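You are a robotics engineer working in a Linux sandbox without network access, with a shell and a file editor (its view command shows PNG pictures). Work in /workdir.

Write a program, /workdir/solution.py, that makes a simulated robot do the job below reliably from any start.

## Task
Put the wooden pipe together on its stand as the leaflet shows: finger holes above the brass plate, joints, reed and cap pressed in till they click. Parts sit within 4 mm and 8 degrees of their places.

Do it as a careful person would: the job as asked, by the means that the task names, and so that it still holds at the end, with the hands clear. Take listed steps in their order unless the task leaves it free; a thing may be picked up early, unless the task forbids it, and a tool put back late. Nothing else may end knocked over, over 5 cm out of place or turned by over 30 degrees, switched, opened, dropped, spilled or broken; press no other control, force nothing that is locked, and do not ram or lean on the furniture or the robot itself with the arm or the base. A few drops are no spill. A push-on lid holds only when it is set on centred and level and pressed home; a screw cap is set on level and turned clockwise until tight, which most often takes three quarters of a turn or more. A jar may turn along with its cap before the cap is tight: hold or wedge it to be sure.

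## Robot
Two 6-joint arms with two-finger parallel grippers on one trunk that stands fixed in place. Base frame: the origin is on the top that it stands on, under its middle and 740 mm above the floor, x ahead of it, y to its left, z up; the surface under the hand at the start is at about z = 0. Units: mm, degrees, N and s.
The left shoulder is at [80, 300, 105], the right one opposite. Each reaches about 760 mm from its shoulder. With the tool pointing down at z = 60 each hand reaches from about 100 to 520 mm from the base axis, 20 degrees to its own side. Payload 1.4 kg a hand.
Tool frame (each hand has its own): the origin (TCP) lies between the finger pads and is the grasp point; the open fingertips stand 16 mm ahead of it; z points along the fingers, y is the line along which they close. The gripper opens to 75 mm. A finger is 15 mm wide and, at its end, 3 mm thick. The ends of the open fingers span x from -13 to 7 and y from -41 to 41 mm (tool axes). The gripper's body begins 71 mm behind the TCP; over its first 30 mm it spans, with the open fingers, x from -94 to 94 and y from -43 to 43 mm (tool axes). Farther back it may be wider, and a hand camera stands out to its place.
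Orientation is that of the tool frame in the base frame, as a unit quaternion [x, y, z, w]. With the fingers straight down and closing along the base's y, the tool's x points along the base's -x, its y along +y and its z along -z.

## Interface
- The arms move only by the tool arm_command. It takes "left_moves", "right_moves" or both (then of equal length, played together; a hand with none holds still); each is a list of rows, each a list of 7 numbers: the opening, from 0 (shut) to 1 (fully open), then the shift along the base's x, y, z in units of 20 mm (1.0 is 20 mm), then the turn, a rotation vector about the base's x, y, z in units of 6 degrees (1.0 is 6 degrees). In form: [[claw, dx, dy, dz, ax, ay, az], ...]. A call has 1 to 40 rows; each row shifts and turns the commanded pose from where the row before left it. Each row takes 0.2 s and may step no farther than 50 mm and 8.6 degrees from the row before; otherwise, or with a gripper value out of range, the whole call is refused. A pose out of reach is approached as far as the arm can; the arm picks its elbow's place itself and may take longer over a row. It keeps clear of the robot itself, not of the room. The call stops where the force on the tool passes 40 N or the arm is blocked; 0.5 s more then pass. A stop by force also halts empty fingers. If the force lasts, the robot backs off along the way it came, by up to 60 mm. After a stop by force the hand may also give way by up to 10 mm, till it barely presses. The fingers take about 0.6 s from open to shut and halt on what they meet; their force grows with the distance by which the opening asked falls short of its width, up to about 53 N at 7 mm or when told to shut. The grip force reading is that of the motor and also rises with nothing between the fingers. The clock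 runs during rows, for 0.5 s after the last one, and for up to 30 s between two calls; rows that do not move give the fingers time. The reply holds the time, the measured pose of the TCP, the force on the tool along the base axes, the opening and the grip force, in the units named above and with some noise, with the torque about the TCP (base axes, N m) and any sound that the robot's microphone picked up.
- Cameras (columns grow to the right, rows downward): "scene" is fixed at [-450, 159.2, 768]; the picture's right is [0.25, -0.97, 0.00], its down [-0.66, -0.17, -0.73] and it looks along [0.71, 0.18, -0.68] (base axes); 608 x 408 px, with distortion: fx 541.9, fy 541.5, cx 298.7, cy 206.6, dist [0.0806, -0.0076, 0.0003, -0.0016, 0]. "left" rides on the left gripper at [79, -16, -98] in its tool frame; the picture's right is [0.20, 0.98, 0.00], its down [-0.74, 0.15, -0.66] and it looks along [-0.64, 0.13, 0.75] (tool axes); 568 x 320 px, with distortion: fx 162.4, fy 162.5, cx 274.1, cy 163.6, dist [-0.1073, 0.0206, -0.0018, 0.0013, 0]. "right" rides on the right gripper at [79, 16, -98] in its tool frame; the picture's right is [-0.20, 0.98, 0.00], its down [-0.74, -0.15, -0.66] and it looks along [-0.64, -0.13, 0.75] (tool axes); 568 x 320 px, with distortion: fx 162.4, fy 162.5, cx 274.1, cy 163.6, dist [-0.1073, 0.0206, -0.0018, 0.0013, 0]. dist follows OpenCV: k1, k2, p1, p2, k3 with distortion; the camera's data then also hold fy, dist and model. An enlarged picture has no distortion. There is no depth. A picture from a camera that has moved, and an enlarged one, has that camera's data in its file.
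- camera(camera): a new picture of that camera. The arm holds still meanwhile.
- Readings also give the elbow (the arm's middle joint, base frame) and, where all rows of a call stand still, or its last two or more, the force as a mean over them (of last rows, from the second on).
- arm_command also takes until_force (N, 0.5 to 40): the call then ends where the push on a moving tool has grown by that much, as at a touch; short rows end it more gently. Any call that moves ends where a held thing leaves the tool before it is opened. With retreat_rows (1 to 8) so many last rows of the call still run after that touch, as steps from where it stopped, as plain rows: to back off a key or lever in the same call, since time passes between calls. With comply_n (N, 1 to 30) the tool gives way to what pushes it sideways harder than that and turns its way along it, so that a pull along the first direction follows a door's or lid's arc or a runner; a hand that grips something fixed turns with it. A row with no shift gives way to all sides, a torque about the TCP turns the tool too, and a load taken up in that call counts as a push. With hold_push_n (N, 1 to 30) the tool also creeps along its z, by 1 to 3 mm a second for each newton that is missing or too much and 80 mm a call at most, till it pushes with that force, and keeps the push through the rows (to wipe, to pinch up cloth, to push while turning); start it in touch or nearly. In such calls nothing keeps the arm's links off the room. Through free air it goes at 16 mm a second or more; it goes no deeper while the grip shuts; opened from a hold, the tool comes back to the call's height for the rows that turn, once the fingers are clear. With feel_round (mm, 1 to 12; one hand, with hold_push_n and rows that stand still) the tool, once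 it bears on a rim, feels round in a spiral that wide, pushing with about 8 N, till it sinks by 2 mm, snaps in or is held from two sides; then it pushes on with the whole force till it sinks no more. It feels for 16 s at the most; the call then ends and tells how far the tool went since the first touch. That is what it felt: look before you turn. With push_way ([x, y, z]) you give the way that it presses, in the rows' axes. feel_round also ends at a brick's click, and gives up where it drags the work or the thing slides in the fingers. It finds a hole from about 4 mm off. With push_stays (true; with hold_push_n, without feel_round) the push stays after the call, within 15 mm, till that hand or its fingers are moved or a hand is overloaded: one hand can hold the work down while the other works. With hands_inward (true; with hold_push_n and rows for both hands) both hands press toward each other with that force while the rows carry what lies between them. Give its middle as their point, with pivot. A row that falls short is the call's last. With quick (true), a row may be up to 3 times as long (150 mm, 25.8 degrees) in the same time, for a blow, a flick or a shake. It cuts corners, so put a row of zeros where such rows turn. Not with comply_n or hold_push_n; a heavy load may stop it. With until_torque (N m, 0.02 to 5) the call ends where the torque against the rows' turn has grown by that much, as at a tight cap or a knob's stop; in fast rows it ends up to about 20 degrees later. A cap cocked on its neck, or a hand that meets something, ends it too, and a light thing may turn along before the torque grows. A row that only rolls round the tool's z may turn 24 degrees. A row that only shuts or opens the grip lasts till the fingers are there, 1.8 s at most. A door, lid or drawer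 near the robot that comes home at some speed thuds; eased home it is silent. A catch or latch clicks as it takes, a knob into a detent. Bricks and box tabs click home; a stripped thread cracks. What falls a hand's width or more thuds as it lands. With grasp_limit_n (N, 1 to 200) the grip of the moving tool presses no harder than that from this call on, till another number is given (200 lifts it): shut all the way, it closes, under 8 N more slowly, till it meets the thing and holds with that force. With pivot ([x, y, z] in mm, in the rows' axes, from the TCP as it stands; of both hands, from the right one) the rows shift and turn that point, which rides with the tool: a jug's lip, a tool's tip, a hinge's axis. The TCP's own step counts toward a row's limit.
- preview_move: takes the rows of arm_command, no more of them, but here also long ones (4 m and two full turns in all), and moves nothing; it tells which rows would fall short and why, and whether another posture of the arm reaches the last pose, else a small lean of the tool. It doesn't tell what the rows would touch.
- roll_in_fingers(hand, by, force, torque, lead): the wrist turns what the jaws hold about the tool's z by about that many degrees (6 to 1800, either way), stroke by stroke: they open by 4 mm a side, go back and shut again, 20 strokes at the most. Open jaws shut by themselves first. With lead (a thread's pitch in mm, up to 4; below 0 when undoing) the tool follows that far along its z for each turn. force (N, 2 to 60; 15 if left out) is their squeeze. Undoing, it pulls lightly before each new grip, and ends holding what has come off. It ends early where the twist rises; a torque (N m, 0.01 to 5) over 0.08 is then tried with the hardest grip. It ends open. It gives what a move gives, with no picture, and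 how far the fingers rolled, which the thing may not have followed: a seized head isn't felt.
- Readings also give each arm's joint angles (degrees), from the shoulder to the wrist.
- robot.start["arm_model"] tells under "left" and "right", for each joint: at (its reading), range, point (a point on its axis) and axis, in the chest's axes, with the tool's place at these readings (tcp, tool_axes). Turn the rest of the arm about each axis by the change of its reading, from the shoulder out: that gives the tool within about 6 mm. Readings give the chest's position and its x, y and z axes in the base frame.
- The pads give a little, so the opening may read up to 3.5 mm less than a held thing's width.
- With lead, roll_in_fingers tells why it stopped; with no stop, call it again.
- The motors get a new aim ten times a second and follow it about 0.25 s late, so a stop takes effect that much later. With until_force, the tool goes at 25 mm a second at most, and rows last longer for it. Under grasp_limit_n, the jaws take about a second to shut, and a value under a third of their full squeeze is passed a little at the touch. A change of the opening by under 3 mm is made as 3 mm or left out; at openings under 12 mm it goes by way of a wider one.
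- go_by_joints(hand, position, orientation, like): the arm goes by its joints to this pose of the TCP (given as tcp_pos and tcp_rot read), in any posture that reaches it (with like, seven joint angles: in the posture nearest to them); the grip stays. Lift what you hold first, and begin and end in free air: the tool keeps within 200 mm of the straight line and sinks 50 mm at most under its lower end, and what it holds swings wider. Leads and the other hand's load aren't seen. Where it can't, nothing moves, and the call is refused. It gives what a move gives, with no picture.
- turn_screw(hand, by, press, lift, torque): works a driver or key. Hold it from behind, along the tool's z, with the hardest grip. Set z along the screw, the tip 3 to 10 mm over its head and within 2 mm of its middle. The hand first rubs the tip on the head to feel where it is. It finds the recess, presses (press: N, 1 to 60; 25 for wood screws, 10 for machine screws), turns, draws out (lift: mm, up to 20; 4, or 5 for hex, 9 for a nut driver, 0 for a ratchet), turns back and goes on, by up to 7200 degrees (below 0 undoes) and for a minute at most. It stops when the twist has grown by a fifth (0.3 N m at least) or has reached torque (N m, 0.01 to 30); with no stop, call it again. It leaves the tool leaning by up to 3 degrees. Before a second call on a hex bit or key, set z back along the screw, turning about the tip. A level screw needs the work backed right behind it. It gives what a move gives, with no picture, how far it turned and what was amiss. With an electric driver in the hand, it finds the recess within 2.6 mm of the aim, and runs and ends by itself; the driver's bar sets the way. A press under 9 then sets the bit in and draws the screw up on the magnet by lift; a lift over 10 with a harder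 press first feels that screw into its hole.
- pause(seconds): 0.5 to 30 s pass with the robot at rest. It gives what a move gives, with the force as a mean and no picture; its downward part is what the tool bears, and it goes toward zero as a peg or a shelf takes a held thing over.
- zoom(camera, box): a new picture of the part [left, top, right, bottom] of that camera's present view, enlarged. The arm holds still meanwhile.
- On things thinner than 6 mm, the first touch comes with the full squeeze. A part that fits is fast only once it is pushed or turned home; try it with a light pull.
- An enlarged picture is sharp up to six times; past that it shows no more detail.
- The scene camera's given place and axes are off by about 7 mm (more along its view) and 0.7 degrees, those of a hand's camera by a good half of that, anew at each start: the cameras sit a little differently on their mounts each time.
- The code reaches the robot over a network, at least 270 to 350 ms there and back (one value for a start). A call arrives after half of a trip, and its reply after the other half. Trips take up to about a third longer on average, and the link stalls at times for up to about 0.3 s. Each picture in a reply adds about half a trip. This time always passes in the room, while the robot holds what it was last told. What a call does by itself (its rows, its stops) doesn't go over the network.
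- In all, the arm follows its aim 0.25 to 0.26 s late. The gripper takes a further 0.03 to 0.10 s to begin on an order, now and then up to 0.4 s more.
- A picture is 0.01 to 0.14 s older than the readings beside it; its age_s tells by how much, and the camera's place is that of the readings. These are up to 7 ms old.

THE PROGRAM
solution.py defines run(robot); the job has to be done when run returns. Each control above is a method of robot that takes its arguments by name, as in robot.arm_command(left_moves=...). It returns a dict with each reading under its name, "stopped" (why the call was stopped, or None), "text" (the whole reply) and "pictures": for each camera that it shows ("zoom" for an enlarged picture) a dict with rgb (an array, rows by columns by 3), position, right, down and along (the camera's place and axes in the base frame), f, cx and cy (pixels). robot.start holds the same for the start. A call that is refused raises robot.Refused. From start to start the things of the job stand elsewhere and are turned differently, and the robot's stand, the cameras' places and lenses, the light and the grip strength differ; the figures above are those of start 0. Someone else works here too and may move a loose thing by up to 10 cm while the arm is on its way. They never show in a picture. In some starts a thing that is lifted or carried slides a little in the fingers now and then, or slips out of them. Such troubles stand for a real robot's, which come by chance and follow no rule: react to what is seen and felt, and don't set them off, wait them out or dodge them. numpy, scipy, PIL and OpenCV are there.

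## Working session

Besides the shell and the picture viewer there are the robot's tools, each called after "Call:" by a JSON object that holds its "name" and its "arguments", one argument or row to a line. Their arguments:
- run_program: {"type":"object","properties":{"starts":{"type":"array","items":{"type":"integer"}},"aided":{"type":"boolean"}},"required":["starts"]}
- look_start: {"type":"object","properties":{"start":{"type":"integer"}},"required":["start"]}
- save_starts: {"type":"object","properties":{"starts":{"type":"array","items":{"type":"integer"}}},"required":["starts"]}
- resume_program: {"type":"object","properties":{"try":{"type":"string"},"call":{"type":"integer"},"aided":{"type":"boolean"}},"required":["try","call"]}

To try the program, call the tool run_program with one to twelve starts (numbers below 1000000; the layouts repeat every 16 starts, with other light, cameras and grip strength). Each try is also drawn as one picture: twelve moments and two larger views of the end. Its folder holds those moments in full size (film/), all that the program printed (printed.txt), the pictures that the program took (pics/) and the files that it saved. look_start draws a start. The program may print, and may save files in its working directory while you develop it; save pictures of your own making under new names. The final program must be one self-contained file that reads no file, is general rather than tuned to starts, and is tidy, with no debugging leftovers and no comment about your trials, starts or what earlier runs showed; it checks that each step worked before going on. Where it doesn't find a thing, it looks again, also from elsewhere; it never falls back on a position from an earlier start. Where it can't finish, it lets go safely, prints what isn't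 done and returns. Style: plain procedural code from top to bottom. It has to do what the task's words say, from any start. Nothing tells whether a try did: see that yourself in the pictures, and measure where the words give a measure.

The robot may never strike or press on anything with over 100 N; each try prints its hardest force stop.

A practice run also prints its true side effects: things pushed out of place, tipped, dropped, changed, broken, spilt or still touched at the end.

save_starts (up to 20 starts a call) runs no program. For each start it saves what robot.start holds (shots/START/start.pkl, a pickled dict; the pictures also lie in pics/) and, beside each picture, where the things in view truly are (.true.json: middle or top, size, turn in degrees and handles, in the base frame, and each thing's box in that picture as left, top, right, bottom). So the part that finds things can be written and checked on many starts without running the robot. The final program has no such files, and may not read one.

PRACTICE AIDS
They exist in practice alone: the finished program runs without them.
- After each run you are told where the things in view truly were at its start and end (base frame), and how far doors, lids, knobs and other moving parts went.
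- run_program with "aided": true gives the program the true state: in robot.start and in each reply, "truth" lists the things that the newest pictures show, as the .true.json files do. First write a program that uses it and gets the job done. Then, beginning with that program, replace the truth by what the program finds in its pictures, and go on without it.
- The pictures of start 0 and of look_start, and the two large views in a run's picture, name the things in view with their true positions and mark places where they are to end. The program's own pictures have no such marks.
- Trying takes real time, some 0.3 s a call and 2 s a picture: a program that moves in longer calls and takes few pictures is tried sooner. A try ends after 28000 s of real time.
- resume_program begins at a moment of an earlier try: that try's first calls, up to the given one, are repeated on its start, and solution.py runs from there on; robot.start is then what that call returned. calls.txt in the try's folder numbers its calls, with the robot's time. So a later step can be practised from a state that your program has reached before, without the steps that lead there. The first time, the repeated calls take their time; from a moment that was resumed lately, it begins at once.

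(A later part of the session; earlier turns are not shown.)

```bash
cd /workdir && cat src/g_find.py src/h_paths.py src/i_moves.py
```

```text
# ---------------------------------------------------------------- finding things

def shades(pic):
    """Brightness, redness and yellowness of each pixel, as logarithms and against the table's."""
    logs = np.log(cv2.GaussianBlur(pic.rgb.astype(np.float32), (0, 0), 1.0) + 12)
    values = logs @ np.array([[1 / 3, 1 / 3, 1 / 3], [1, -1, 0], [0, 1, -1]], np.float32).T
    few = values[::4, ::4].reshape(-1, 3)
    wood = few[(np.abs(few[:, 1] - 0.2) < 0.12) & (np.abs(few[:, 2] - 0.24) < 0.16)]
    return values - (np.median(wood, 0) if len(wood) > 200 else [np.median(few[:, 0]), 0.2, 0.24])


def colour_maps(pic):
    """For each colour, the chance that a pixel has it rather than the table's or another."""
    if pic.colours is None:
        values = shades(pic)
        odds = {name: (1 + np.square((values - np.float32(mean)) / np.float32(spread)).sum(2) / 10) ** -6.5
                / np.float32(np.prod(spread)) for name, (mean, spread) in COLOURS.items()}
        pic.colours = {name: odds[name] / (odds[name] + odds["table"] * (name != "table") + 4) for name in odds}
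        ink = cv2.morphologyEx(values[..., 0], cv2.MORPH_BLACKHAT, np.ones((9, 9))) > 0.5
        pic.colours["white"] *= np.minimum(1, 40 * cv2.GaussianBlur(np.float32(ink), (0, 0), 16))
    return pic.colours


def free_pixels(w, pic, name):
    """A mask without the robot and without the other things that are known."""
    to_camera = inverse(camera_of(w, pic.joints, pic.by_hand))
    mask = np.ones(pic.rgb.shape[:2], np.float32)
    for ball in placed(to_camera, robot_balls(w, pic.joints, pic.opening)):
        if ball[2] > ball[3] + 15:
            cv2.circle(mask, pixels(pic, ball[:3]).astype(int).tolist(), int(ball[3] * pic.focal / ball[2]), 0, -1)
    for other in w.things:
        corners = carry(to_camera @ place_of(w, other), SHAPES[other].corners)
        corners = corners[corners[:, 2] > 10]
        if other != name and not (other == "rack" and name in RACKED) and len(corners):
            cv2.fillConvexPoly(mask, cv2.convexHull(pixels(pic, corners).astype(np.int32)), 0)
    return mask


def colour_match(pic, name, seen, mask=1):
    """How well a pose has the thing's colours inside and the table's around it."""
    form, maps = SHAPES[name], colour_maps(pic)

    def mean(image, points):
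        return sample(image * mask, pixels(pic, carry(seen, points))).mean(-1)

    colour, points = form.paint[0]
    match = mean(maps[colour], points) * (0.4 + 0.6 * mean(maps["table"] * (1 - maps[colour]), form.halo)
                                          - 0.4 * mean(maps[colour], form.halo))
    for colour, points in form.paint[1:]:
        match = match * (0.6 + 0.4 * mean(maps[colour], points))
    return match


def proposals(w, pic, name, rest, centre, radius, mask):
    """The few poses within radius of centre at which the colours fit best."""
    form, to_camera = SHAPES[name], inverse(camera_of(w, pic.joints, pic.by_hand))
    colour, points = form.paint[0]
    anchor = carry(rest, points[len(points) // 2:])[0]
    step, far = np.clip(form.size / 12, 2.5, 15), radius + form.size
    places = patch(*(np.arange(c - far, c + far, step) for c in centre[:2]), anchor[2])
    places = places[sample(colour_maps(pic)[colour] * mask, pixels(pic, carry(to_camera, places))) > 0.5]
    round_about = rest[2, 2] > 0.9 and form.turned
    yaws = np.arange(0, 360, 60 if round_about else 6 if form.size > 200 else 15)
    poses = pose(np.eye(3), places)[:, None] @ turn(Z, yaws) @ shift(*-anchor) @ rest
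    poses = poses.reshape(-1, 4, 4)
    middles = carry(poses, [form.middle])[:, 0]
    keep = np.linalg.norm(middles[:, :2] - centre[:2], axis=1) < radius
    keep &= within(pic, pixels(pic, carry(to_camera, middles)), 8)
    poses, middles = poses[keep], middles[keep]
    match = np.concatenate([colour_match(pic, name, to_camera @ part, mask)
                            for part in np.array_split(poses, len(poses) // 20000 + 1)])
    best = []
    while len(match) and match.max() > 0.15 and len(best) < (16 if form.size > 200 else 4):
        k = match.argmax()
        best.append(poses[k])
        alike = round_about | ((poses[:, :3, :3] * poses[k, :3, :3]).sum((1, 2)) > 2.7)
        match[alike & (np.linalg.norm(middles - middles[k], axis=1) < min(form.size / 2, 40))] = 0
    return best


def seek(w, pic, name, centre, radius, rests):
    """The best fit of a thing that rests within radius of centre, with its merit; or None."""
    mask, camera, form = free_pixels(w, pic, name), camera_of(w, pic.joints, pic.by_hand), SHAPES[name]
    slack = [3 + form.size / 20] * 2 + [0.5, 0.5, 0.5, 10]

    def fitted(T):
        fit = fit_outline(w, pic, name, *expect(w, pic, new_spot(name, T, slack)), farthest=12)
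        if fit and fit.share > (0.6 if form.size > 60 or name in RACKED else 0.8):
            fit.colour = colour_match(pic, name, fit.seen, mask)
            fit.merit = fit.score + fit.grain + 0.7 * fit.colour
            middle = carry(camera @ fit.seen, [form.middle])[0]
            yaw = gap(camera @ fit.seen, T)[5]
            fit.pose = shift(*middle[:2], 0) @ turn(Z, yaw) @ shift(*-carry(T, [form.middle])[0, :2], 0) @ T
            return fit
        return None

    fits = [fitted(T) for rest in rests for T in proposals(w, pic, name, rest, centre, radius, mask)]
    for _ in range(2):
        fits = sorted(filter(None, fits), key=lambda fit: -fit.merit)
        fits += [fitted(fit.pose) for fit in fits[:2]]
    return max(filter(None, fits), key=lambda fit: fit.merit, default=None)
# ---------------------------------------------------------------- keeping clear

MAST = [lathe((0, 0), (50, 0), (50, 110), (0, 110)),
        block(np.r_[ring(28, 100), ring(150, 700) - [105, 0, 0]])]
PEDESTAL = [lathe((0, -105), (45, -105), (45, 40), (0, 40)), block(mirrored((40, 105, -105), (40, 105, -47)))]
EASEL = [block(np.r_[on_board([-212, 212], [0, 300], 2), patch([-212, 212], [100], [0, 262])]),
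         block(patch([-2000, 2000], [130, 900], [-50, 1500]))]  # and the wall behind it
TIPS = np.tile(FINGER[:, 2] > -12, 2)


def room(solids, T, balls):
    """The gap between each ball and the nearest of these solids."""
    at = (balls[..., :3] - T[:3, 3]) @ T[:3, :3]
    gaps = [np.full(at.shape[:-1], np.inf)]
    for solid in solids:
        if "walls" in solid:
            side = np.stack([np.hypot(at[..., 0], at[..., 1]), at[..., 2]], -1)
            gaps.append((side @ solid["walls"][:, :2].T + solid["walls"][:, 2]).max(-1))
        elif "planes" in solid:
            gaps.append((at @ solid["planes"][:, :3].T + solid["planes"][:, 3]).max(-1))
    return np.min(gaps, 0) - balls[..., 3]


def room_about(w, balls, but=()):
    """The gap between each ball and the things on the table, the mast and the other arm."""
    gaps = np.minimum(room(MAST, np.eye(4), balls), room([w.idle_box], np.eye(4), balls))
    standing = {name: place_of(w, name) for name in w.things if not spot_of(w, name).held}
    for name, T in {**w.lost, **standing}.items():
        form = SHAPES[name]
        if name == "leaflet":
            gaps = np.minimum(gaps, room(EASEL, T, balls))
        elif name not in but:
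            near = np.linalg.norm(balls[..., :3] - carry(T, [form.middle])[0], axis=-1) < form.size + balls[..., 3] + 40
            gaps[near] = np.minimum(gaps[near], room(form.solids, T, balls[near]))
    return gaps


def room_from_arm(w, chain, balls):
    """The gap between each ball and the arm's own pedestal and upper arm."""
    at = (balls[..., :3] - chain[:, 1, None, :3, 3]) @ chain[:, 1, :3, :3]
    at[..., 2] -= np.clip(at[..., 2], 0, 240)
    return np.minimum(room(PEDESTAL, w.base, balls), np.linalg.norm(at, axis=-1) - 42 - balls[..., 3])


def clearance(w, joints, opening):
    """For a row of postures, the room of the fingertips and of all the rest."""
    chain, read = true_frames(w, joints), frames(joints, w.base)
    parts = [finger_balls(opening)]
    for name in w.things:
        if spot_of(w, name).held:
            corners = carry(spot_of(w, name).pose, SHAPES[name].corners)
            parts.append(np.c_[corners, np.ones(len(corners))])
    balls = np.concatenate([placed(chain[:, -1], np.concatenate(parts)), body_balls(w, chain)], 1)
    gaps = room_about(w, balls)
    upper, hand = len(UPPER_ARM), len(UPPER_ARM) + len(FOREARM)
    gaps[:, :-upper] = np.minimum(gaps[:, :-upper], balls[:, :-upper, 2] - balls[:, :-upper, 3] - w.floor)
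    own = np.minimum(room_from_arm(w, chain, balls[:, :-hand]).min(1) + 8,
                     2 * room_from_arm(w, read, placed(read[:, -1], np.r_[parts[0], GRIPPER])).min(1))
    tips = np.r_[TIPS, np.zeros(gaps.shape[1] - len(TIPS), bool)]
    return gaps[:, tips].min(1), np.min([gaps[:, ~tips].min(1), own, wrist_radius(joints) / 3 - 8], 0)


def route(w, goal, margin):
    """Postures from the present one to goal that keep clear, by a lazily checked road map; or None."""
    ends = np.array([w.joints, goal])
    weights = np.array([1, 1, 0.8, 0.5, 0.4, 0.25])
    tight = np.minimum(*clearance(w, ends, w.opening)) - 1

    def free(joints):
        away = np.linalg.norm((joints[:, None] - ends) * weights, axis=2)
        return np.minimum(*clearance(w, joints, w.opening)) > np.minimum(margin, (tight + margin / 10 * away).min(1))

    def free_line(a, b):
        return free(np.linspace(a, b, int(np.linalg.norm((b - a) * weights) / 1.5) + 3)[1:-1]).all()

    if free_line(*ends):
        return list(ends)
    share = np.clip(w.random.uniform(-0.4, 1.4, (400, 1)), 0, 1)
    tools = true_tool(w, ends[0] + share * (ends[1] - ends[0]))
    lifts = w.random.normal([0, 0, 90, 0, 0, 0], [50, 50, 60, 10, 10, 10], (400, 6)) * w.random.uniform(0.3, 1.2, (400, 1))
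    lifted = joints_for(w, moved(tools, lifts))
    tucked = (ends[0] + share * (ends[1] - ends[0])) * [1, 0.3, 0.3, 0.3, 0.5, 1] + [0, -20, 55, 30, 0, 0]
    nodes = np.r_[lifted, tucked + w.random.normal(0, 15, (400, 6))]
    nodes = w.random.permutation(nodes[leeway(nodes) > 2])
    nodes = np.r_[ends, nodes[free(nodes)][:150]]
    costs = np.linalg.norm((nodes[:, None] - nodes) * weights, axis=2) ** 1.5 + 25
    checked = set()
    for _ in range(400):
        came_from = dijkstra(costs, indices=0, return_predecessors=True)[1]
        if came_from[1] < 0:
            break
        path = [1]
        while path[0]:
            path.insert(0, came_from[path[0]])
        for a, b in zip(path, path[1:]):
            if (a, b) not in checked and not free_line(nodes[a], nodes[b]):
                costs[a, b] = costs[b, a] = 0
                break
            checked.add((a, b))
        else:
            kept = [0]
            while kept[-1] < len(path) - 1:
                i = kept[-1]
                kept.append(next(j for j in range(len(path) - 1, i, -1)
                                 if j == i + 1 or free_line(nodes[path[i]], nodes[path[j]])))
            return [nodes[path[i]] for i in kept]
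    return None
# ---------------------------------------------------------------- moving

MOST_LEAD = np.array([9, 9, 9, 2.5, 2.5, 2.5])  # how far the aim may lie off to make up for friction


def tool_read(reply, hand):
    return pose(Rotation.from_quat(reply[hand + "_tcp_rot"]).as_matrix(), reply[hand + "_tcp_pos"])


def take_reading(w, reply):
    w.read = tool_read(reply, w.hand)
    w.joints = solve_joints(w.read, w.base)
    w.opening, w.force = reply[w.hand + "_width"], np.array(reply[w.hand + "_ft_force"])
    if any(sound in reply["text"].partition("heard")[2] for sound in ("snap", "click")):
        w.clicked.add(w.part)
    for line in reply["text"].split("\n"):  #DEV
        if line and not line.startswith(("left", "right", "chest", "t:", "stops so")): dbg('TEXT', line[:200])  #DEV


def as_read(w, joints):
    return frames(joints, w.base)[..., -1, :, :]


def lag(w):
    return np.clip(gap(w.aimed, w.read), -MOST_LEAD, MOST_LEAD)


def rows_for(w, aims, stride):
    """Rows that lead the commanded pose through these poses."""
    rows = []
    for before, after in zip([w.aimed, *aims], aims):
        step = gap(after, before)
        count = int(max(np.linalg.norm(step[:3]) / stride, np.linalg.norm(step[3:]) / 8)) + 1
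        rows += [[w.claw, *(step[:3] / 20 / count).tolist(), *(step[3:] / 6 / count).tolist()]] * count
    return rows


def command(w, postures, stride=45, lead=np.zeros(6), **options):
    """Moves through joint postures; false if the arm was stopped or fell short."""
    if not np.isfinite(postures).all():
        return False
    aims = moved(as_read(w, np.array(postures)), lead)
    rows, w.aimed = rows_for(w, aims, stride), aims[-1]
    for first in range(0, len(rows), 40):
        reply = w.robot.arm_command(**{w.hand + "_moves": rows[first:first + 40]}, **options)
        take_reading(w, reply)
        if reply["stopped"] or "out of reach" in reply["text"]:
            w.aimed = w.read
            return False
    return True


def set_fingers(w, opening, **options):
    w.claw = float(np.clip(opening / 75, 0, 1))
    command(w, [w.joints] * 2, lead=gap(w.aimed, as_read(w, w.joints)), **options)


def travel(w, goal):
    """Goes to a posture by a clear way; false if there is none or the arm does not get there."""
    if leeway(goal) < 0:
        return False
    for margin in w.margin * np.array([1, 0.7, 0.4]):
        path = route(w, goal, margin)
        if path is None:
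            continue
        postures = []
        for a, b in zip(path, path[1:]):
            tools = as_read(w, np.linspace(a, b, 9))
            steps = gap(tools[1:], tools[:-1]).reshape(8, 2, 3)
            count = int(np.linalg.norm(steps, axis=2).max(0) @ [8 / 40, 8 / 14] * (w.margin / margin) ** 0.5) + 2
            share = np.linspace(0, 1, count + 1)[1:, None]
            postures += list(a + (b - a) * (share + share * share * (3 - 2 * share)) / 2)
        rows = rows_for(w, as_read(w, np.array(postures)), 45)
        if "fall short" not in w.robot.preview_move(**{w.hand + "_moves": rows[:40]})["text"]:
            if not command(w, postures):
                break
            if wrist_radius(np.array(path)).min() < 80:  # the hand creeps on after passing near the arm's axis
                take_reading(w, w.robot.pause(seconds=2))
            return True
    w.refused.append(goal)
    return False


def straight(w, tool, stride=8, **options):
    """Moves the tool straight to a true pose."""
    start = true_tool(w, w.joints)
    step = gap(tool, start)
    count = int(max(np.linalg.norm(step[:3]) / stride, np.linalg.norm(step[3:]) / 4)) + 1
    postures = joints_for(w, moved(start, np.linspace(0, 1, count + 1)[1:, None] * step))
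    return leeway(postures).min() > -1 and command(w, postures, lead=0.8 * lag(w), **options)


def home_in(w, tool, tolerance=0.7, tries=4):
    """Takes out what friction leaves between the tool and its goal."""
    goal = joints_for(w, tool)
    wish = as_read(w, goal)
    for _ in range(tries):
        if np.linalg.norm(gap(wish, w.read)[:3]) < tolerance:
            break
        command(w, [goal], lead=np.clip(gap(w.aimed, wish) + 0.7 * gap(wish, w.read), -MOST_LEAD, MOST_LEAD))


def reach(w, tool, stride=8, tolerance=0.7):
    """Goes straight and exactly to a tool pose."""
    done = straight(w, tool, stride)
    if done:
        home_in(w, tool, tolerance)
    return done


def deflection(w, joints, force):
    """How far each joint's aim has to lie off for the tool to push with this force."""
    chain = frames(joints, w.base)
    torques = np.degrees(force @ joint_twists(chain, chain[..., -1, :3, 3])[..., :3, :]) / 1000
    return np.degrees(torques / STIFFNESS)
```

```bash
cd /workdir && cat src/j_look.py src/k_close.py src/l_grasp.py
```

```text
# ---------------------------------------------------------------- looking

ON_TABLE = (60, 60, 0.3, 0.4, 0.4, 30)
IN_HAND = (3, 0.4, 3, 1, 5, 1)
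ON_PIPE = (3, 3, 3, 2, 2, 5)
WIDE_VIEW = np.array([[-1.1, -1.05, 1], [1.1, -1.05, 1], [-1.1, 0.1, 1], [1.1, 0.1, 1]])


def picture(w, points=None, camera=None):
    """An enlarged picture round some points, by default from the hand and of the table before it."""
    camera = camera or w.hand
    lens = w.lenses[camera]
    size = np.array(lens["rgb"].shape[1::-1], float)
    if points is None and camera == "scene":
        box = [0, 0, *size]
    else:
        rays = WIDE_VIEW if points is None else carry(inverse(camera_of(w, w.joints, camera != "scene")), points)
        rays = np.clip(rays[:, :2] / np.maximum(rays[:, 2:], 1), -1.5, 1.5)
        square = (rays ** 2).sum(1, keepdims=True)
        uv = rays * (1 + square * (lens["dist"][0] + square * lens["dist"][1])) * lens["f"] + [lens["cx"], lens["cy"]]
        half = size / 2 * np.clip(((np.ptp(uv, axis=0) + 12 * (points is not None)) / size).max(), 1 / 6, 0.75)
        centre = np.clip((uv.min(0) + uv.max(0)) / 2, half, size - half)
        box = [*(centre - half), *(centre + half)]
    reply = w.robot.zoom(camera=camera, box=[round(float(v), 1) for v in box])
    return read_picture(w, reply["pictures"]["zoom"], camera != "scene")


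def corners_of(w, name, border=0):
    corners = carry(place_of(w, name), SHAPES[name].corners)
    return corners + border * unit(corners - corners.mean(0))


def middle_of(w, name):
    return carry(place_of(w, name), [SHAPES[name].middle])[0]


def keep(w, name, fit):
    fit.spot = w.things[name]
    spot_of(w, name).views += 1
    w.sightings.append(fit)


def refind(w, pic, name, expected, spread):
    """Fits a thing whose place in the picture is unsure, from where its colours fit best; or None."""
    guesses = moved(expected, w.random.multivariate_normal(np.zeros(6), 2 * spread, 2000))
    best = np.argsort(-colour_match(pic, name, guesses))[:6]
    fit = max((fit_outline(w, pic, name, guess, spread, farthest=12) for guess in guesses[best]), key=quality)
    return fit if quality(fit) > 1 and fit.share > 0.5 and colour_match(pic, name, fit.seen) > 0.3 else None


def observe(w, pic):
    """Refines the estimate with the known things that show, and gives their names."""
    seen = []
    for name in 2 * sorted(w.things, key=lambda name: (name == "leaflet", name != "stand", -SHAPES[name].size)):
        expected, spread = expect(w, pic, spot_of(w, name))
        points, _, share = shown_edges(w, pic, name, expected)
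        if name in seen or share < 0.25 or SHAPES[name].size * pic.focal < 12 * np.linalg.norm(expected[:3, 3]):
            continue
        if swim(pic, expected, spread, carry(expected, points).mean(0)) < (35 if name == "leaflet" else 14):
            fit = fit_outline(w, pic, name, expected, spread)
        else:
            fit = refind(w, pic, name, expected, spread) if name not in ("leaflet", "rack") else None
        if quality(fit) > 0.8:
            keep(w, name, fit)
            seen.append(name)
            adjust(w)
    return seen


def discover(w, pic, names):
    """Notes those of the named things that are found in a picture. What was handled may have fallen over."""
    for name in sorted(set(names) - set(w.things), key=lambda name: -SHAPES[name].size):
        rests = SHAPES[name].rests if name in w.handled else SHAPES[name].rests[:1]
        if name in RACKED and name not in w.handled:
            fit = "rack" in w.things and seek(w, pic, name, middle_of(w, "rack"), 70, rests)
        elif pic.by_hand:
            fit = seek(w, pic, name, w.base[:3, 3], 640, rests)
        else:
            fit = seek(w, pic, name, np.array([300, 0, 0]), 750, rests)
        if fit: dbg('seek', name, fit.merit, fit.score, fit.grain, fit.colour, fit.share, fit.pose)  #DEV
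        if fit and fit.merit > (1.15 if name in RACKED else 1.3) and fit.colour > 0.2:
            note(w, name, fit.pose, ON_TABLE)
            keep(w, name, fit)
            adjust(w)


def go_look(w, target, distance, merit):
    """Brings the hand's camera about that far from a point, to the best place by merit(joints, camera)."""
    count, draw = 4000, w.random.uniform
    azimuth = bearing(target - w.base[:3, 3]) + draw(-110, 110, count)
    tools = aim(azimuth, draw(0, 80, count)) @ turn(Z, draw(-70, 70, count))
    rays = unit(np.c_[draw(-0.7, 0.7, count), draw(-0.65, -0.3, count), np.ones(count)])
    tools[:, :3, 3] = target - carry(tools @ w.mount, (rays * distance * draw(0.9, 1.3, (count, 1)))[:, None])[:, 0]
    joints = joints_for(w, tools)
    joints = joints[(leeway(joints) > 5) & (wrist_radius(joints) > 85)]
    cameras = camera_of(w, joints)
    score = merit(joints, cameras[:, :3, 3]) - 0.002 * np.abs(joints - w.joints).sum(1)
    order, tries = np.argsort(-score), 0
    for part in np.array_split(order, len(order) // 100 + 1):
        for k in part[np.minimum(*clearance(w, joints[part], w.opening)) > w.margin + 3]:
            line = np.linspace(cameras[k, :3, 3], target, 12)[:-1]
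            apart = np.linalg.norm(line - target, axis=1) > 70
            if (room_about(w, np.c_[line, np.full(11, 12)][apart]) > 0).all():
                if travel(w, joints[k]):
                    return True
                tries += 1
                if tries > 4:
                    return False
    return False


def news(w, name):
    """Merit of a view: how unsure the thing's pose in it is."""
    spot = spot_of(w, name)

    def merit(joints, _):
        by_errors, by_pose = predict(w, joints, True, spot.pose, False)[1:]
        by_errors = by_errors - by_pose @ spot.coupling
        weight = np.diag([3, 3, 1, 2, 2, 2])
        return np.linalg.slogdet(np.eye(6) + weight @ by_errors @ w.spread @ flip(by_errors) @ weight)[1] / 2

    return merit


def from_side(target, azimuth, elevation):
    """Merit of a view: how near it is to a direction."""
    wish = (turn(Z, azimuth) @ turn(Y, -elevation))[:3, 0]
    return lambda _, eyes: 4 * unit(eyes - target) @ wish


def search(w, names, centre, width, views):
    """Looks over the table, most of all within width of centre, till the named things are found."""
    cells = patch(*(np.arange(c - 620, c + 621, 40) for c in w.base[:2, 3]), 0)
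    distance = np.linalg.norm(cells[:, :2] - w.base[:2, 3], axis=1)
    clear = room_about(w, np.c_[cells, np.zeros(len(cells))], SHAPES) > 0
    cells = cells[(distance < 620) & (distance > 70) & clear]
    need = 1 / (1 + (np.linalg.norm(cells[:, :2] - centre[:2], axis=1) / width) ** 4)
    nearby = np.linalg.norm(cells[:, None] - cells, axis=2) < 110
    for _ in range(views):
        missing = set(names) - set(w.things)
        if not missing:
            break
        k = np.argmax(nearby @ need)
        target = middle_of(w, "rack") if "rack" in w.things and missing <= set(RACKED) - w.handled else cells[k]
        need[nearby[k]] *= 0.7
        if go_look(w, target, 280, from_side(target, w.random.uniform(0, 360), 75)):
            pic = picture(w)
            observe(w, pic)
            discover(w, pic, missing)
            at = carry(inverse(camera_of(w, pic.joints)), cells)
            shown = within(pic, pixels(pic, at), 15) * sample(free_pixels(w, pic, None), pixels(pic, at))
            need *= 1 - 0.85 * shown * (np.linalg.norm(at, axis=1) < 430)
    return set(names) <= set(w.things)


def calibrate(w):
    """Looks at the stand from postures that tell most about the arm; false if it keeps showing elsewhere than expected."""
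    pics = []
    for _ in range(12):
        if len(pics) < 8 and go_look(w, middle_of(w, "stand"), 260, news(w, "stand")):
            pic = picture(w)
            if "stand" in observe(w, pic):
                pics.append(pic)
            discover(w, pic, SHAPES)
    choose_twin(w, "stand", pics)
    return len(pics) > 5
# ---------------------------------------------------------------- looking closely

def quality(fit):
    return fit.score + fit.grain if fit and fit.count > 20 else 0


def loose_fit(w, pic, name, T):
    spot = spot_of(w, name)
    slack = np.minimum(spot.slack, [5, 5, 5, 10, 10, 10])
    return fit_outline(w, pic, name, *expect(w, pic, new_spot(name, T, slack, spot.held)))


def recheck(w, pic, name):
    """Finds a thing again that may have shifted a little; false if it does not show there."""
    spot = spot_of(w, name)
    expected, spread = expect(w, pic, spot)
    near, far = fit_outline(w, pic, name, expected, spread), loose_fit(w, pic, name, spot.pose)
    fit = far if quality(far) > quality(near) + 0.1 else near
    if quality(fit) < 0.8:
        dbg('recheck', name, 'hand' if pic.by_hand else 'scene', 'FAIL', quality(near), quality(far), fit and fit.count)  #DEV
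        return False
    miss = fit.offset - gap(expected, fit.about)
    surprise = miss @ np.linalg.solve(spread + np.linalg.inv(fit.information), miss)
    before = place_of(w, name)  #DEV
    if surprise > 20:
        note(w, name, spot.pose, spot.slack, spot.held)
    keep(w, name, fit)
    adjust(w)
    dbg('recheck', name, 'hand' if pic.by_hand else 'scene', quality(near), quality(far), fit.count, 'surprise', surprise, gap(place_of(w, name), before))  #DEV
    return True


def check(w, names, points=None):
    """Looks at things with the hand's camera and, if it can, the scene's; true if each shows in one."""
    seen = set()
    for name in names[:1] if points is not None else names:
        region = corners_of(w, name, 8) if points is None else points
        for camera in (w.hand, "scene"):
            eye = camera_of(w, w.joints, camera != "scene")
            lens = w.lenses[camera]
            at = carry(inverse(eye), region)
            inside = (np.abs(at[:, :2]) < at[:, 2:] * [lens["cx"], lens["cy"]] / lens["f"]).all(1)
            if camera != "scene" or np.mean(inside & in_sight(w, name, region, eye[:3, 3], w.joints, w.opening)) > 0.2:
                pic = picture(w, region, camera)
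                seen |= {other for other in ([name] if points is None else names) if recheck(w, pic, other)}
    return seen >= set(names)


def choose_twin(w, name, pics):
    """Settles which way round a nearly symmetric thing is."""
    if name not in TWINS or not pics:
        return
    spot = spot_of(w, name)
    fits = [[loose_fit(w, pic, name, spot.pose @ twin) for pic in pics] for twin in TWINS[name]]
    merits = [sum(quality(fit) + colour_match(pic, name, fit.seen) for fit, pic in zip(row, pics) if fit)
              for row in fits]
    best = int(np.argmax(merits))
    dbg('twins', name, ' '.join('%.2f' % m for m in merits))  #DEV
    if best:
        note(w, name, spot.pose @ TWINS[name][best], spot.slack, spot.held)
        for fit in fits[best]:
            if quality(fit) > 0.8:
                keep(w, name, fit)
        adjust(w)


def spin_estimate(w, name, angle):
    spot, spin = spot_of(w, name), turn(Z, angle)
    spot.pose, spot.guess = spot.pose @ spin, spot.guess @ spin
    for fit in w.sightings:
        if fit.spot == w.things[name]:
            fit.about = fit.about @ spin


def find_holes(w, pic, name):
    """Turns the estimate of a joint to where its finger holes show; false if they don't."""
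    fit = fit_outline(w, pic, name, *expect(w, pic, spot_of(w, name)))
    if quality(fit) < 0.8:
        return False
    camera, angles = camera_of(w, pic.joints, pic.by_hand), np.arange(0, 360, 1.0)
    spots = turn(Z, angles[:, None]) @ shift(0, -np.array(HOLES[name])[:, 0], np.array(HOLES[name])[:, 1])
    disc = ring(2.2, 0, 8)[:, [0, 2, 1]]
    points = carry(spots, np.r_[disc, disc / 2, disc / 2 + 7 * UP, disc / 2 - 7 * UP])
    uv = pixels(pic, carry(fit.seen, points.reshape(-1, 3))).reshape(points.shape[:-1] + (2,))
    light = 2 * np.log(sample(pic.tones, uv)[..., 0] + 1)
    contrast = np.minimum(light[..., 16:24].mean(-1), light[..., 24:].mean(-1)) - light[..., :16].mean(-1)
    centres = spots[..., :3, 3]
    facing = (unit(inverse(fit.seen)[:3, 3] - centres) * -spots[..., :3, 1]).sum(-1)
    shown = in_sight(w, name, carry(camera @ fit.seen, centres.reshape(-1, 3)), camera[:3, 3],
                     pic.joints, pic.opening).reshape(facing.shape)
    shown &= (facing > 0.2) & within(pic, uv).all(-1)
    dark = (contrast * shown).sum(1) / np.maximum(shown.sum(1), 2)
    k = dark.argmax()
    dbg('holes', name, k, dark[k], facing[k].mean(), shown[k].sum())  #DEV
    if dark[k] < 0.6 or facing[k].mean() < 0.35:
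        if dark[k] < 0.3 and (shown[0] * facing[0]).mean() > 0.55:
            w.faced.discard(name)
        return False
    around = np.arange(-20, 21)
    angle = k + np.average(around, weights=np.maximum(dark[(k + around) % 360] - 0.6 * dark[k], 0))
    spin_estimate(w, name, angle)
    w.faced.add(name)
    dbg('holes at', wrap(angle), 'yaw', bearing(place_of(w, name)[:3, 0]), 'stand', bearing(place_of(w, "stand")[:3, 0]))  #DEV
    return True


def inspect(w, name, elevation=55):
    """Looks at a thing from two sides; false if it is not where it was."""
    pics, there, azimuth = [], False, bearing(w.base[:3, 3] - middle_of(w, name))
    for side in (-50, 50, 0):
        target = middle_of(w, name)
        if len(pics) < 2 and go_look(w, target, 130 + SHAPES[name].size, from_side(target, azimuth + side, elevation)):
            pic = picture(w, corners_of(w, name, 12))
            there = recheck(w, pic, name)
            if there:
                pics.append(pic)
                if name in HOLES and name not in w.faced:
                    find_holes(w, pic, name)
    choose_twin(w, name, pics)
    if name == "reed" and len(pics) == 2:
        w.faced.add(name)
    return there


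def forget(w, name):
    """A thing is not where it should be. Till it is found the arm keeps off that place, or the table under the hand."""
    w.lost[name] = shift(0, 0, -middle_of(w, name)[2] * spot_of(w, name).held) @ place_of(w, name)
    w.faced.discard(name)
    del w.things[name]
# ---------------------------------------------------------------- grasping

AZIMUTHS = np.arange(0, 360, 10)
BACK, SPARE = 45, 16  # the fingers come from so far back, so much wider than the part


def grasps(name, spins):
    """Tool poses in a part's frame: a row for each direction round it, a column for each style."""
    tilt, height, roll = grid(np.arange(0, 121, 7.5), HOLDS[name].heights, [0, 180])
    x, z = HOLDS[name].pinch
    return shift(0, 0, height) @ aim(np.asarray(spins)[:, None], tilt) @ turn(Z, roll) @ shift(-x, 0, -z)


def ease(w, name, T, grips, rise, any_side=False):
    """How well the hand can come, take a part at T and rise, for each grasp; -inf where it can't."""
    trial = SimpleNamespace(**{**vars(w), "things": dict(w.things), "spots": list(w.spots)})
    note(trial, name, T, ON_PIPE)
    tools = T @ grips
    joints = joints_for(w, np.array([tools, tools @ shift(0, 0, -BACK), shift(0, 0, rise) @ tools]))
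    play = leeway(joints).min(0)
    reached, out = play > 3, np.full(play.shape, -np.inf)
    if reached.any():
        joints = joints[:, reached]
        gaps = clearance(trial, joints.reshape(-1, 6), HOLDS[name].width + SPARE)
        tips, rest = np.reshape(gaps, (2, 3, -1)).min(1)
        cost = 2 * np.exp(-play[reached] / 10) + np.exp(-tips / 2) + 3 * np.exp(-rest / 6) + np.abs(joints[0, :, 4]) / 150
        for posture in w.refused:
            cost += 2 * np.exp(-np.linalg.norm(joints - posture, axis=2).min(0) / 25)
        out[reached] = np.where((tips > -0.5) & (rest > 3), -cost, -np.inf)
    if name == "reed" and not any_side:  # fingers that come steeply down have to close across its flat side
        askew = 1 - np.abs(grips[..., 1, 1])
        out -= np.where((grips[..., 2, 0] < 0.7) & (askew > 0.16), np.inf, askew)
    return out


def strength(w, tools):
    """Merit of tool poses for pressing down: the joints give little, and their aims stay in range."""
    joints = joints_for(w, tools)
    give = deflection(w, joints, -UP)
    merit = sum(0.4 * (leeway(joints + force * give) > 0) for force in range(16, 41, 4)) - 2.8
    return merit - np.nan_to_num(np.abs(give).sum(-1))


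def spins_for(T):
    """From where a part can be taken: all round if it stands, else from above."""
    return AZIMUTHS if abs(T[2, 2]) > 0.7 else [bearing(-T[2, :3])]


def holding(w, name):
    return -5 < w.opening - HOLDS[name].width < 3


def take(w, name, grip):
    """Closes the fingers on a part, after a last look; false if it has moved or is not between them."""
    before = place_of(w, name)
    set_fingers(w, HOLDS[name].width + SPARE)
    if not travel(w, joints_for(w, before @ grip @ shift(0, 0, -BACK))) or not check(w, [name]):
        return False
    tool = place_of(w, name) @ grip
    if np.abs(gap(tool, before @ grip)).max() > 8:
        return False
    if straight(w, tool @ shift(0, 0, -BACK + 12)) and reach(w, tool):
        set_fingers(w, 0, grasp_limit_n=HOLDS[name].squeeze)
        dbg('gripped', w.opening, gap(true_tool(w, w.joints), tool))  #DEV
        if holding(w, name):
            held = inverse(true_tool(w, w.joints)) @ place_of(w, name)
            note(w, name, shift(0, -carry(held, [UP * HOLDS[name].heights[0]])[0, 1], 0) @ held, IN_HAND, held=True)
            w.handled.add(name)
            return True
    w.refused.append(joints_for(w, tool))
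    back_off(w, name)
    return False


def back_off(w, name):
    set_fingers(w, HOLDS[name].width + SPARE)
    straight(w, true_tool(w, w.joints) @ shift(0, 0, -BACK), 6)


def yaw_of(T):
    return bearing(T[..., :3, 0])


def wished_yaw(w, name):
    """The thick joint has to face as the stand does, and what it carries as it does."""
    return yaw_of(place_of(w, "thick joint" if name in RACKED else "stand"))


def facing_error(w, name, yaw):
    """How far a part with that yaw has yet to turn."""
    return wrap(wished_yaw(w, name) - yaw, 180 if name == "reed" else 360)


def place_for(w, name, height, yaw=0):
    """The part upright at a height over the foot of what it goes on."""
    under = place_of(w, STEPS[name].on)
    top = carry(under, [UP * SHAPES[STEPS[name].on].height])[0]
    return shift(*top[:2], under[2, 3] + height) @ turn(Z, yaw)


def room_for(w, name, places):
    corners = SHAPES[name].corners
    return room_about(w, placed(places, np.c_[corners, np.zeros(len(corners))]), [name]).min(-1)


def free_places(w, name, T):
    """The part resting as at T, at clear places between those where things have stood."""
    form, count = SHAPES[name], 400
    corners = w.table[w.random.integers(len(w.table), size=(count, 3))]
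    x, y = (w.random.dirichlet([1, 1, 1], count)[..., None] * corners).sum(1).T
    T = shift(*-carry(T, [form.middle])[0, :2], -carry(T, form.corners)[:, 2].min()) @ T
    places = shift(x, y, 0) @ turn(Z, w.random.uniform(0, 360, count)) @ T
    return places[room_for(w, name, places) > 30]


def plan_carry(w, name):
    """The best grasp, and either the yaw that the part gets on the pipe or a better place to take it from."""
    T, rule = place_of(w, name), STEPS[name]
    spins = spins_for(T)
    grips = grasps(name, spins)
    taking = ease(w, name, T, grips, 40)
    seated = place_for(w, name, rule.seat, wished_yaw(w, name))
    putting = ease(w, name, seated, grasps(name, AZIMUTHS), rule.entry - rule.seat + 20)
    putting -= 0.4 * np.abs(grips[0, :, 2, 2] + 0.85) + 0.5 * (grips[0, :, 2, 0] > 0.1)
    if rule.clicks and name not in HOLES:
        putting += strength(w, seated @ grasps(name, AZIMUTHS))
    yaws = wished_yaw(w, name) + AZIMUTHS - np.array(spins)[:, None]
    merit = taking[:, None] + putting
    if name in w.faced:
        errors = np.abs(facing_error(w, name, yaws))[..., None]
        merit -= np.sqrt(errors) / 20 + 0.6 * (errors > 1) * (name in RACKED)
    i, j, k = np.unravel_index(merit.argmax(), merit.shape)
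    dbg('plan', name, merit.max(), 'pick', taking[i, k], 'put', putting[j, k], 'spin', spins[i], 'az', AZIMUTHS[j], 'tilt', np.degrees(np.arccos(-grips[0, k, 2, 2])), 'roll', k % 2 * 180, 'h', HOLDS[name].heights[k // 2 % len(HOLDS[name].heights)], 'feasible', np.isfinite(taking).sum(), np.isfinite(putting).sum())  #DEV
    if np.isfinite(merit.max()):
        return SimpleNamespace(grip=grips[i, k], yaw=yaws[i, j], relay=None)
    best, plan = -np.inf, None
    for place in free_places(w, name, T)[:60 if len(spins) == 1 else 8]:
        there = ease(w, name, place, grips, 40)
        merit = taking + there + (there + putting.max(0)).max()
        if merit.max() > best:
            best, plan = merit.max(), SimpleNamespace(grip=grips.reshape(-1, 4, 4)[merit.argmax()], relay=place)
    dbg('relay', best, plan and plan.relay)  #DEV
    return plan
```

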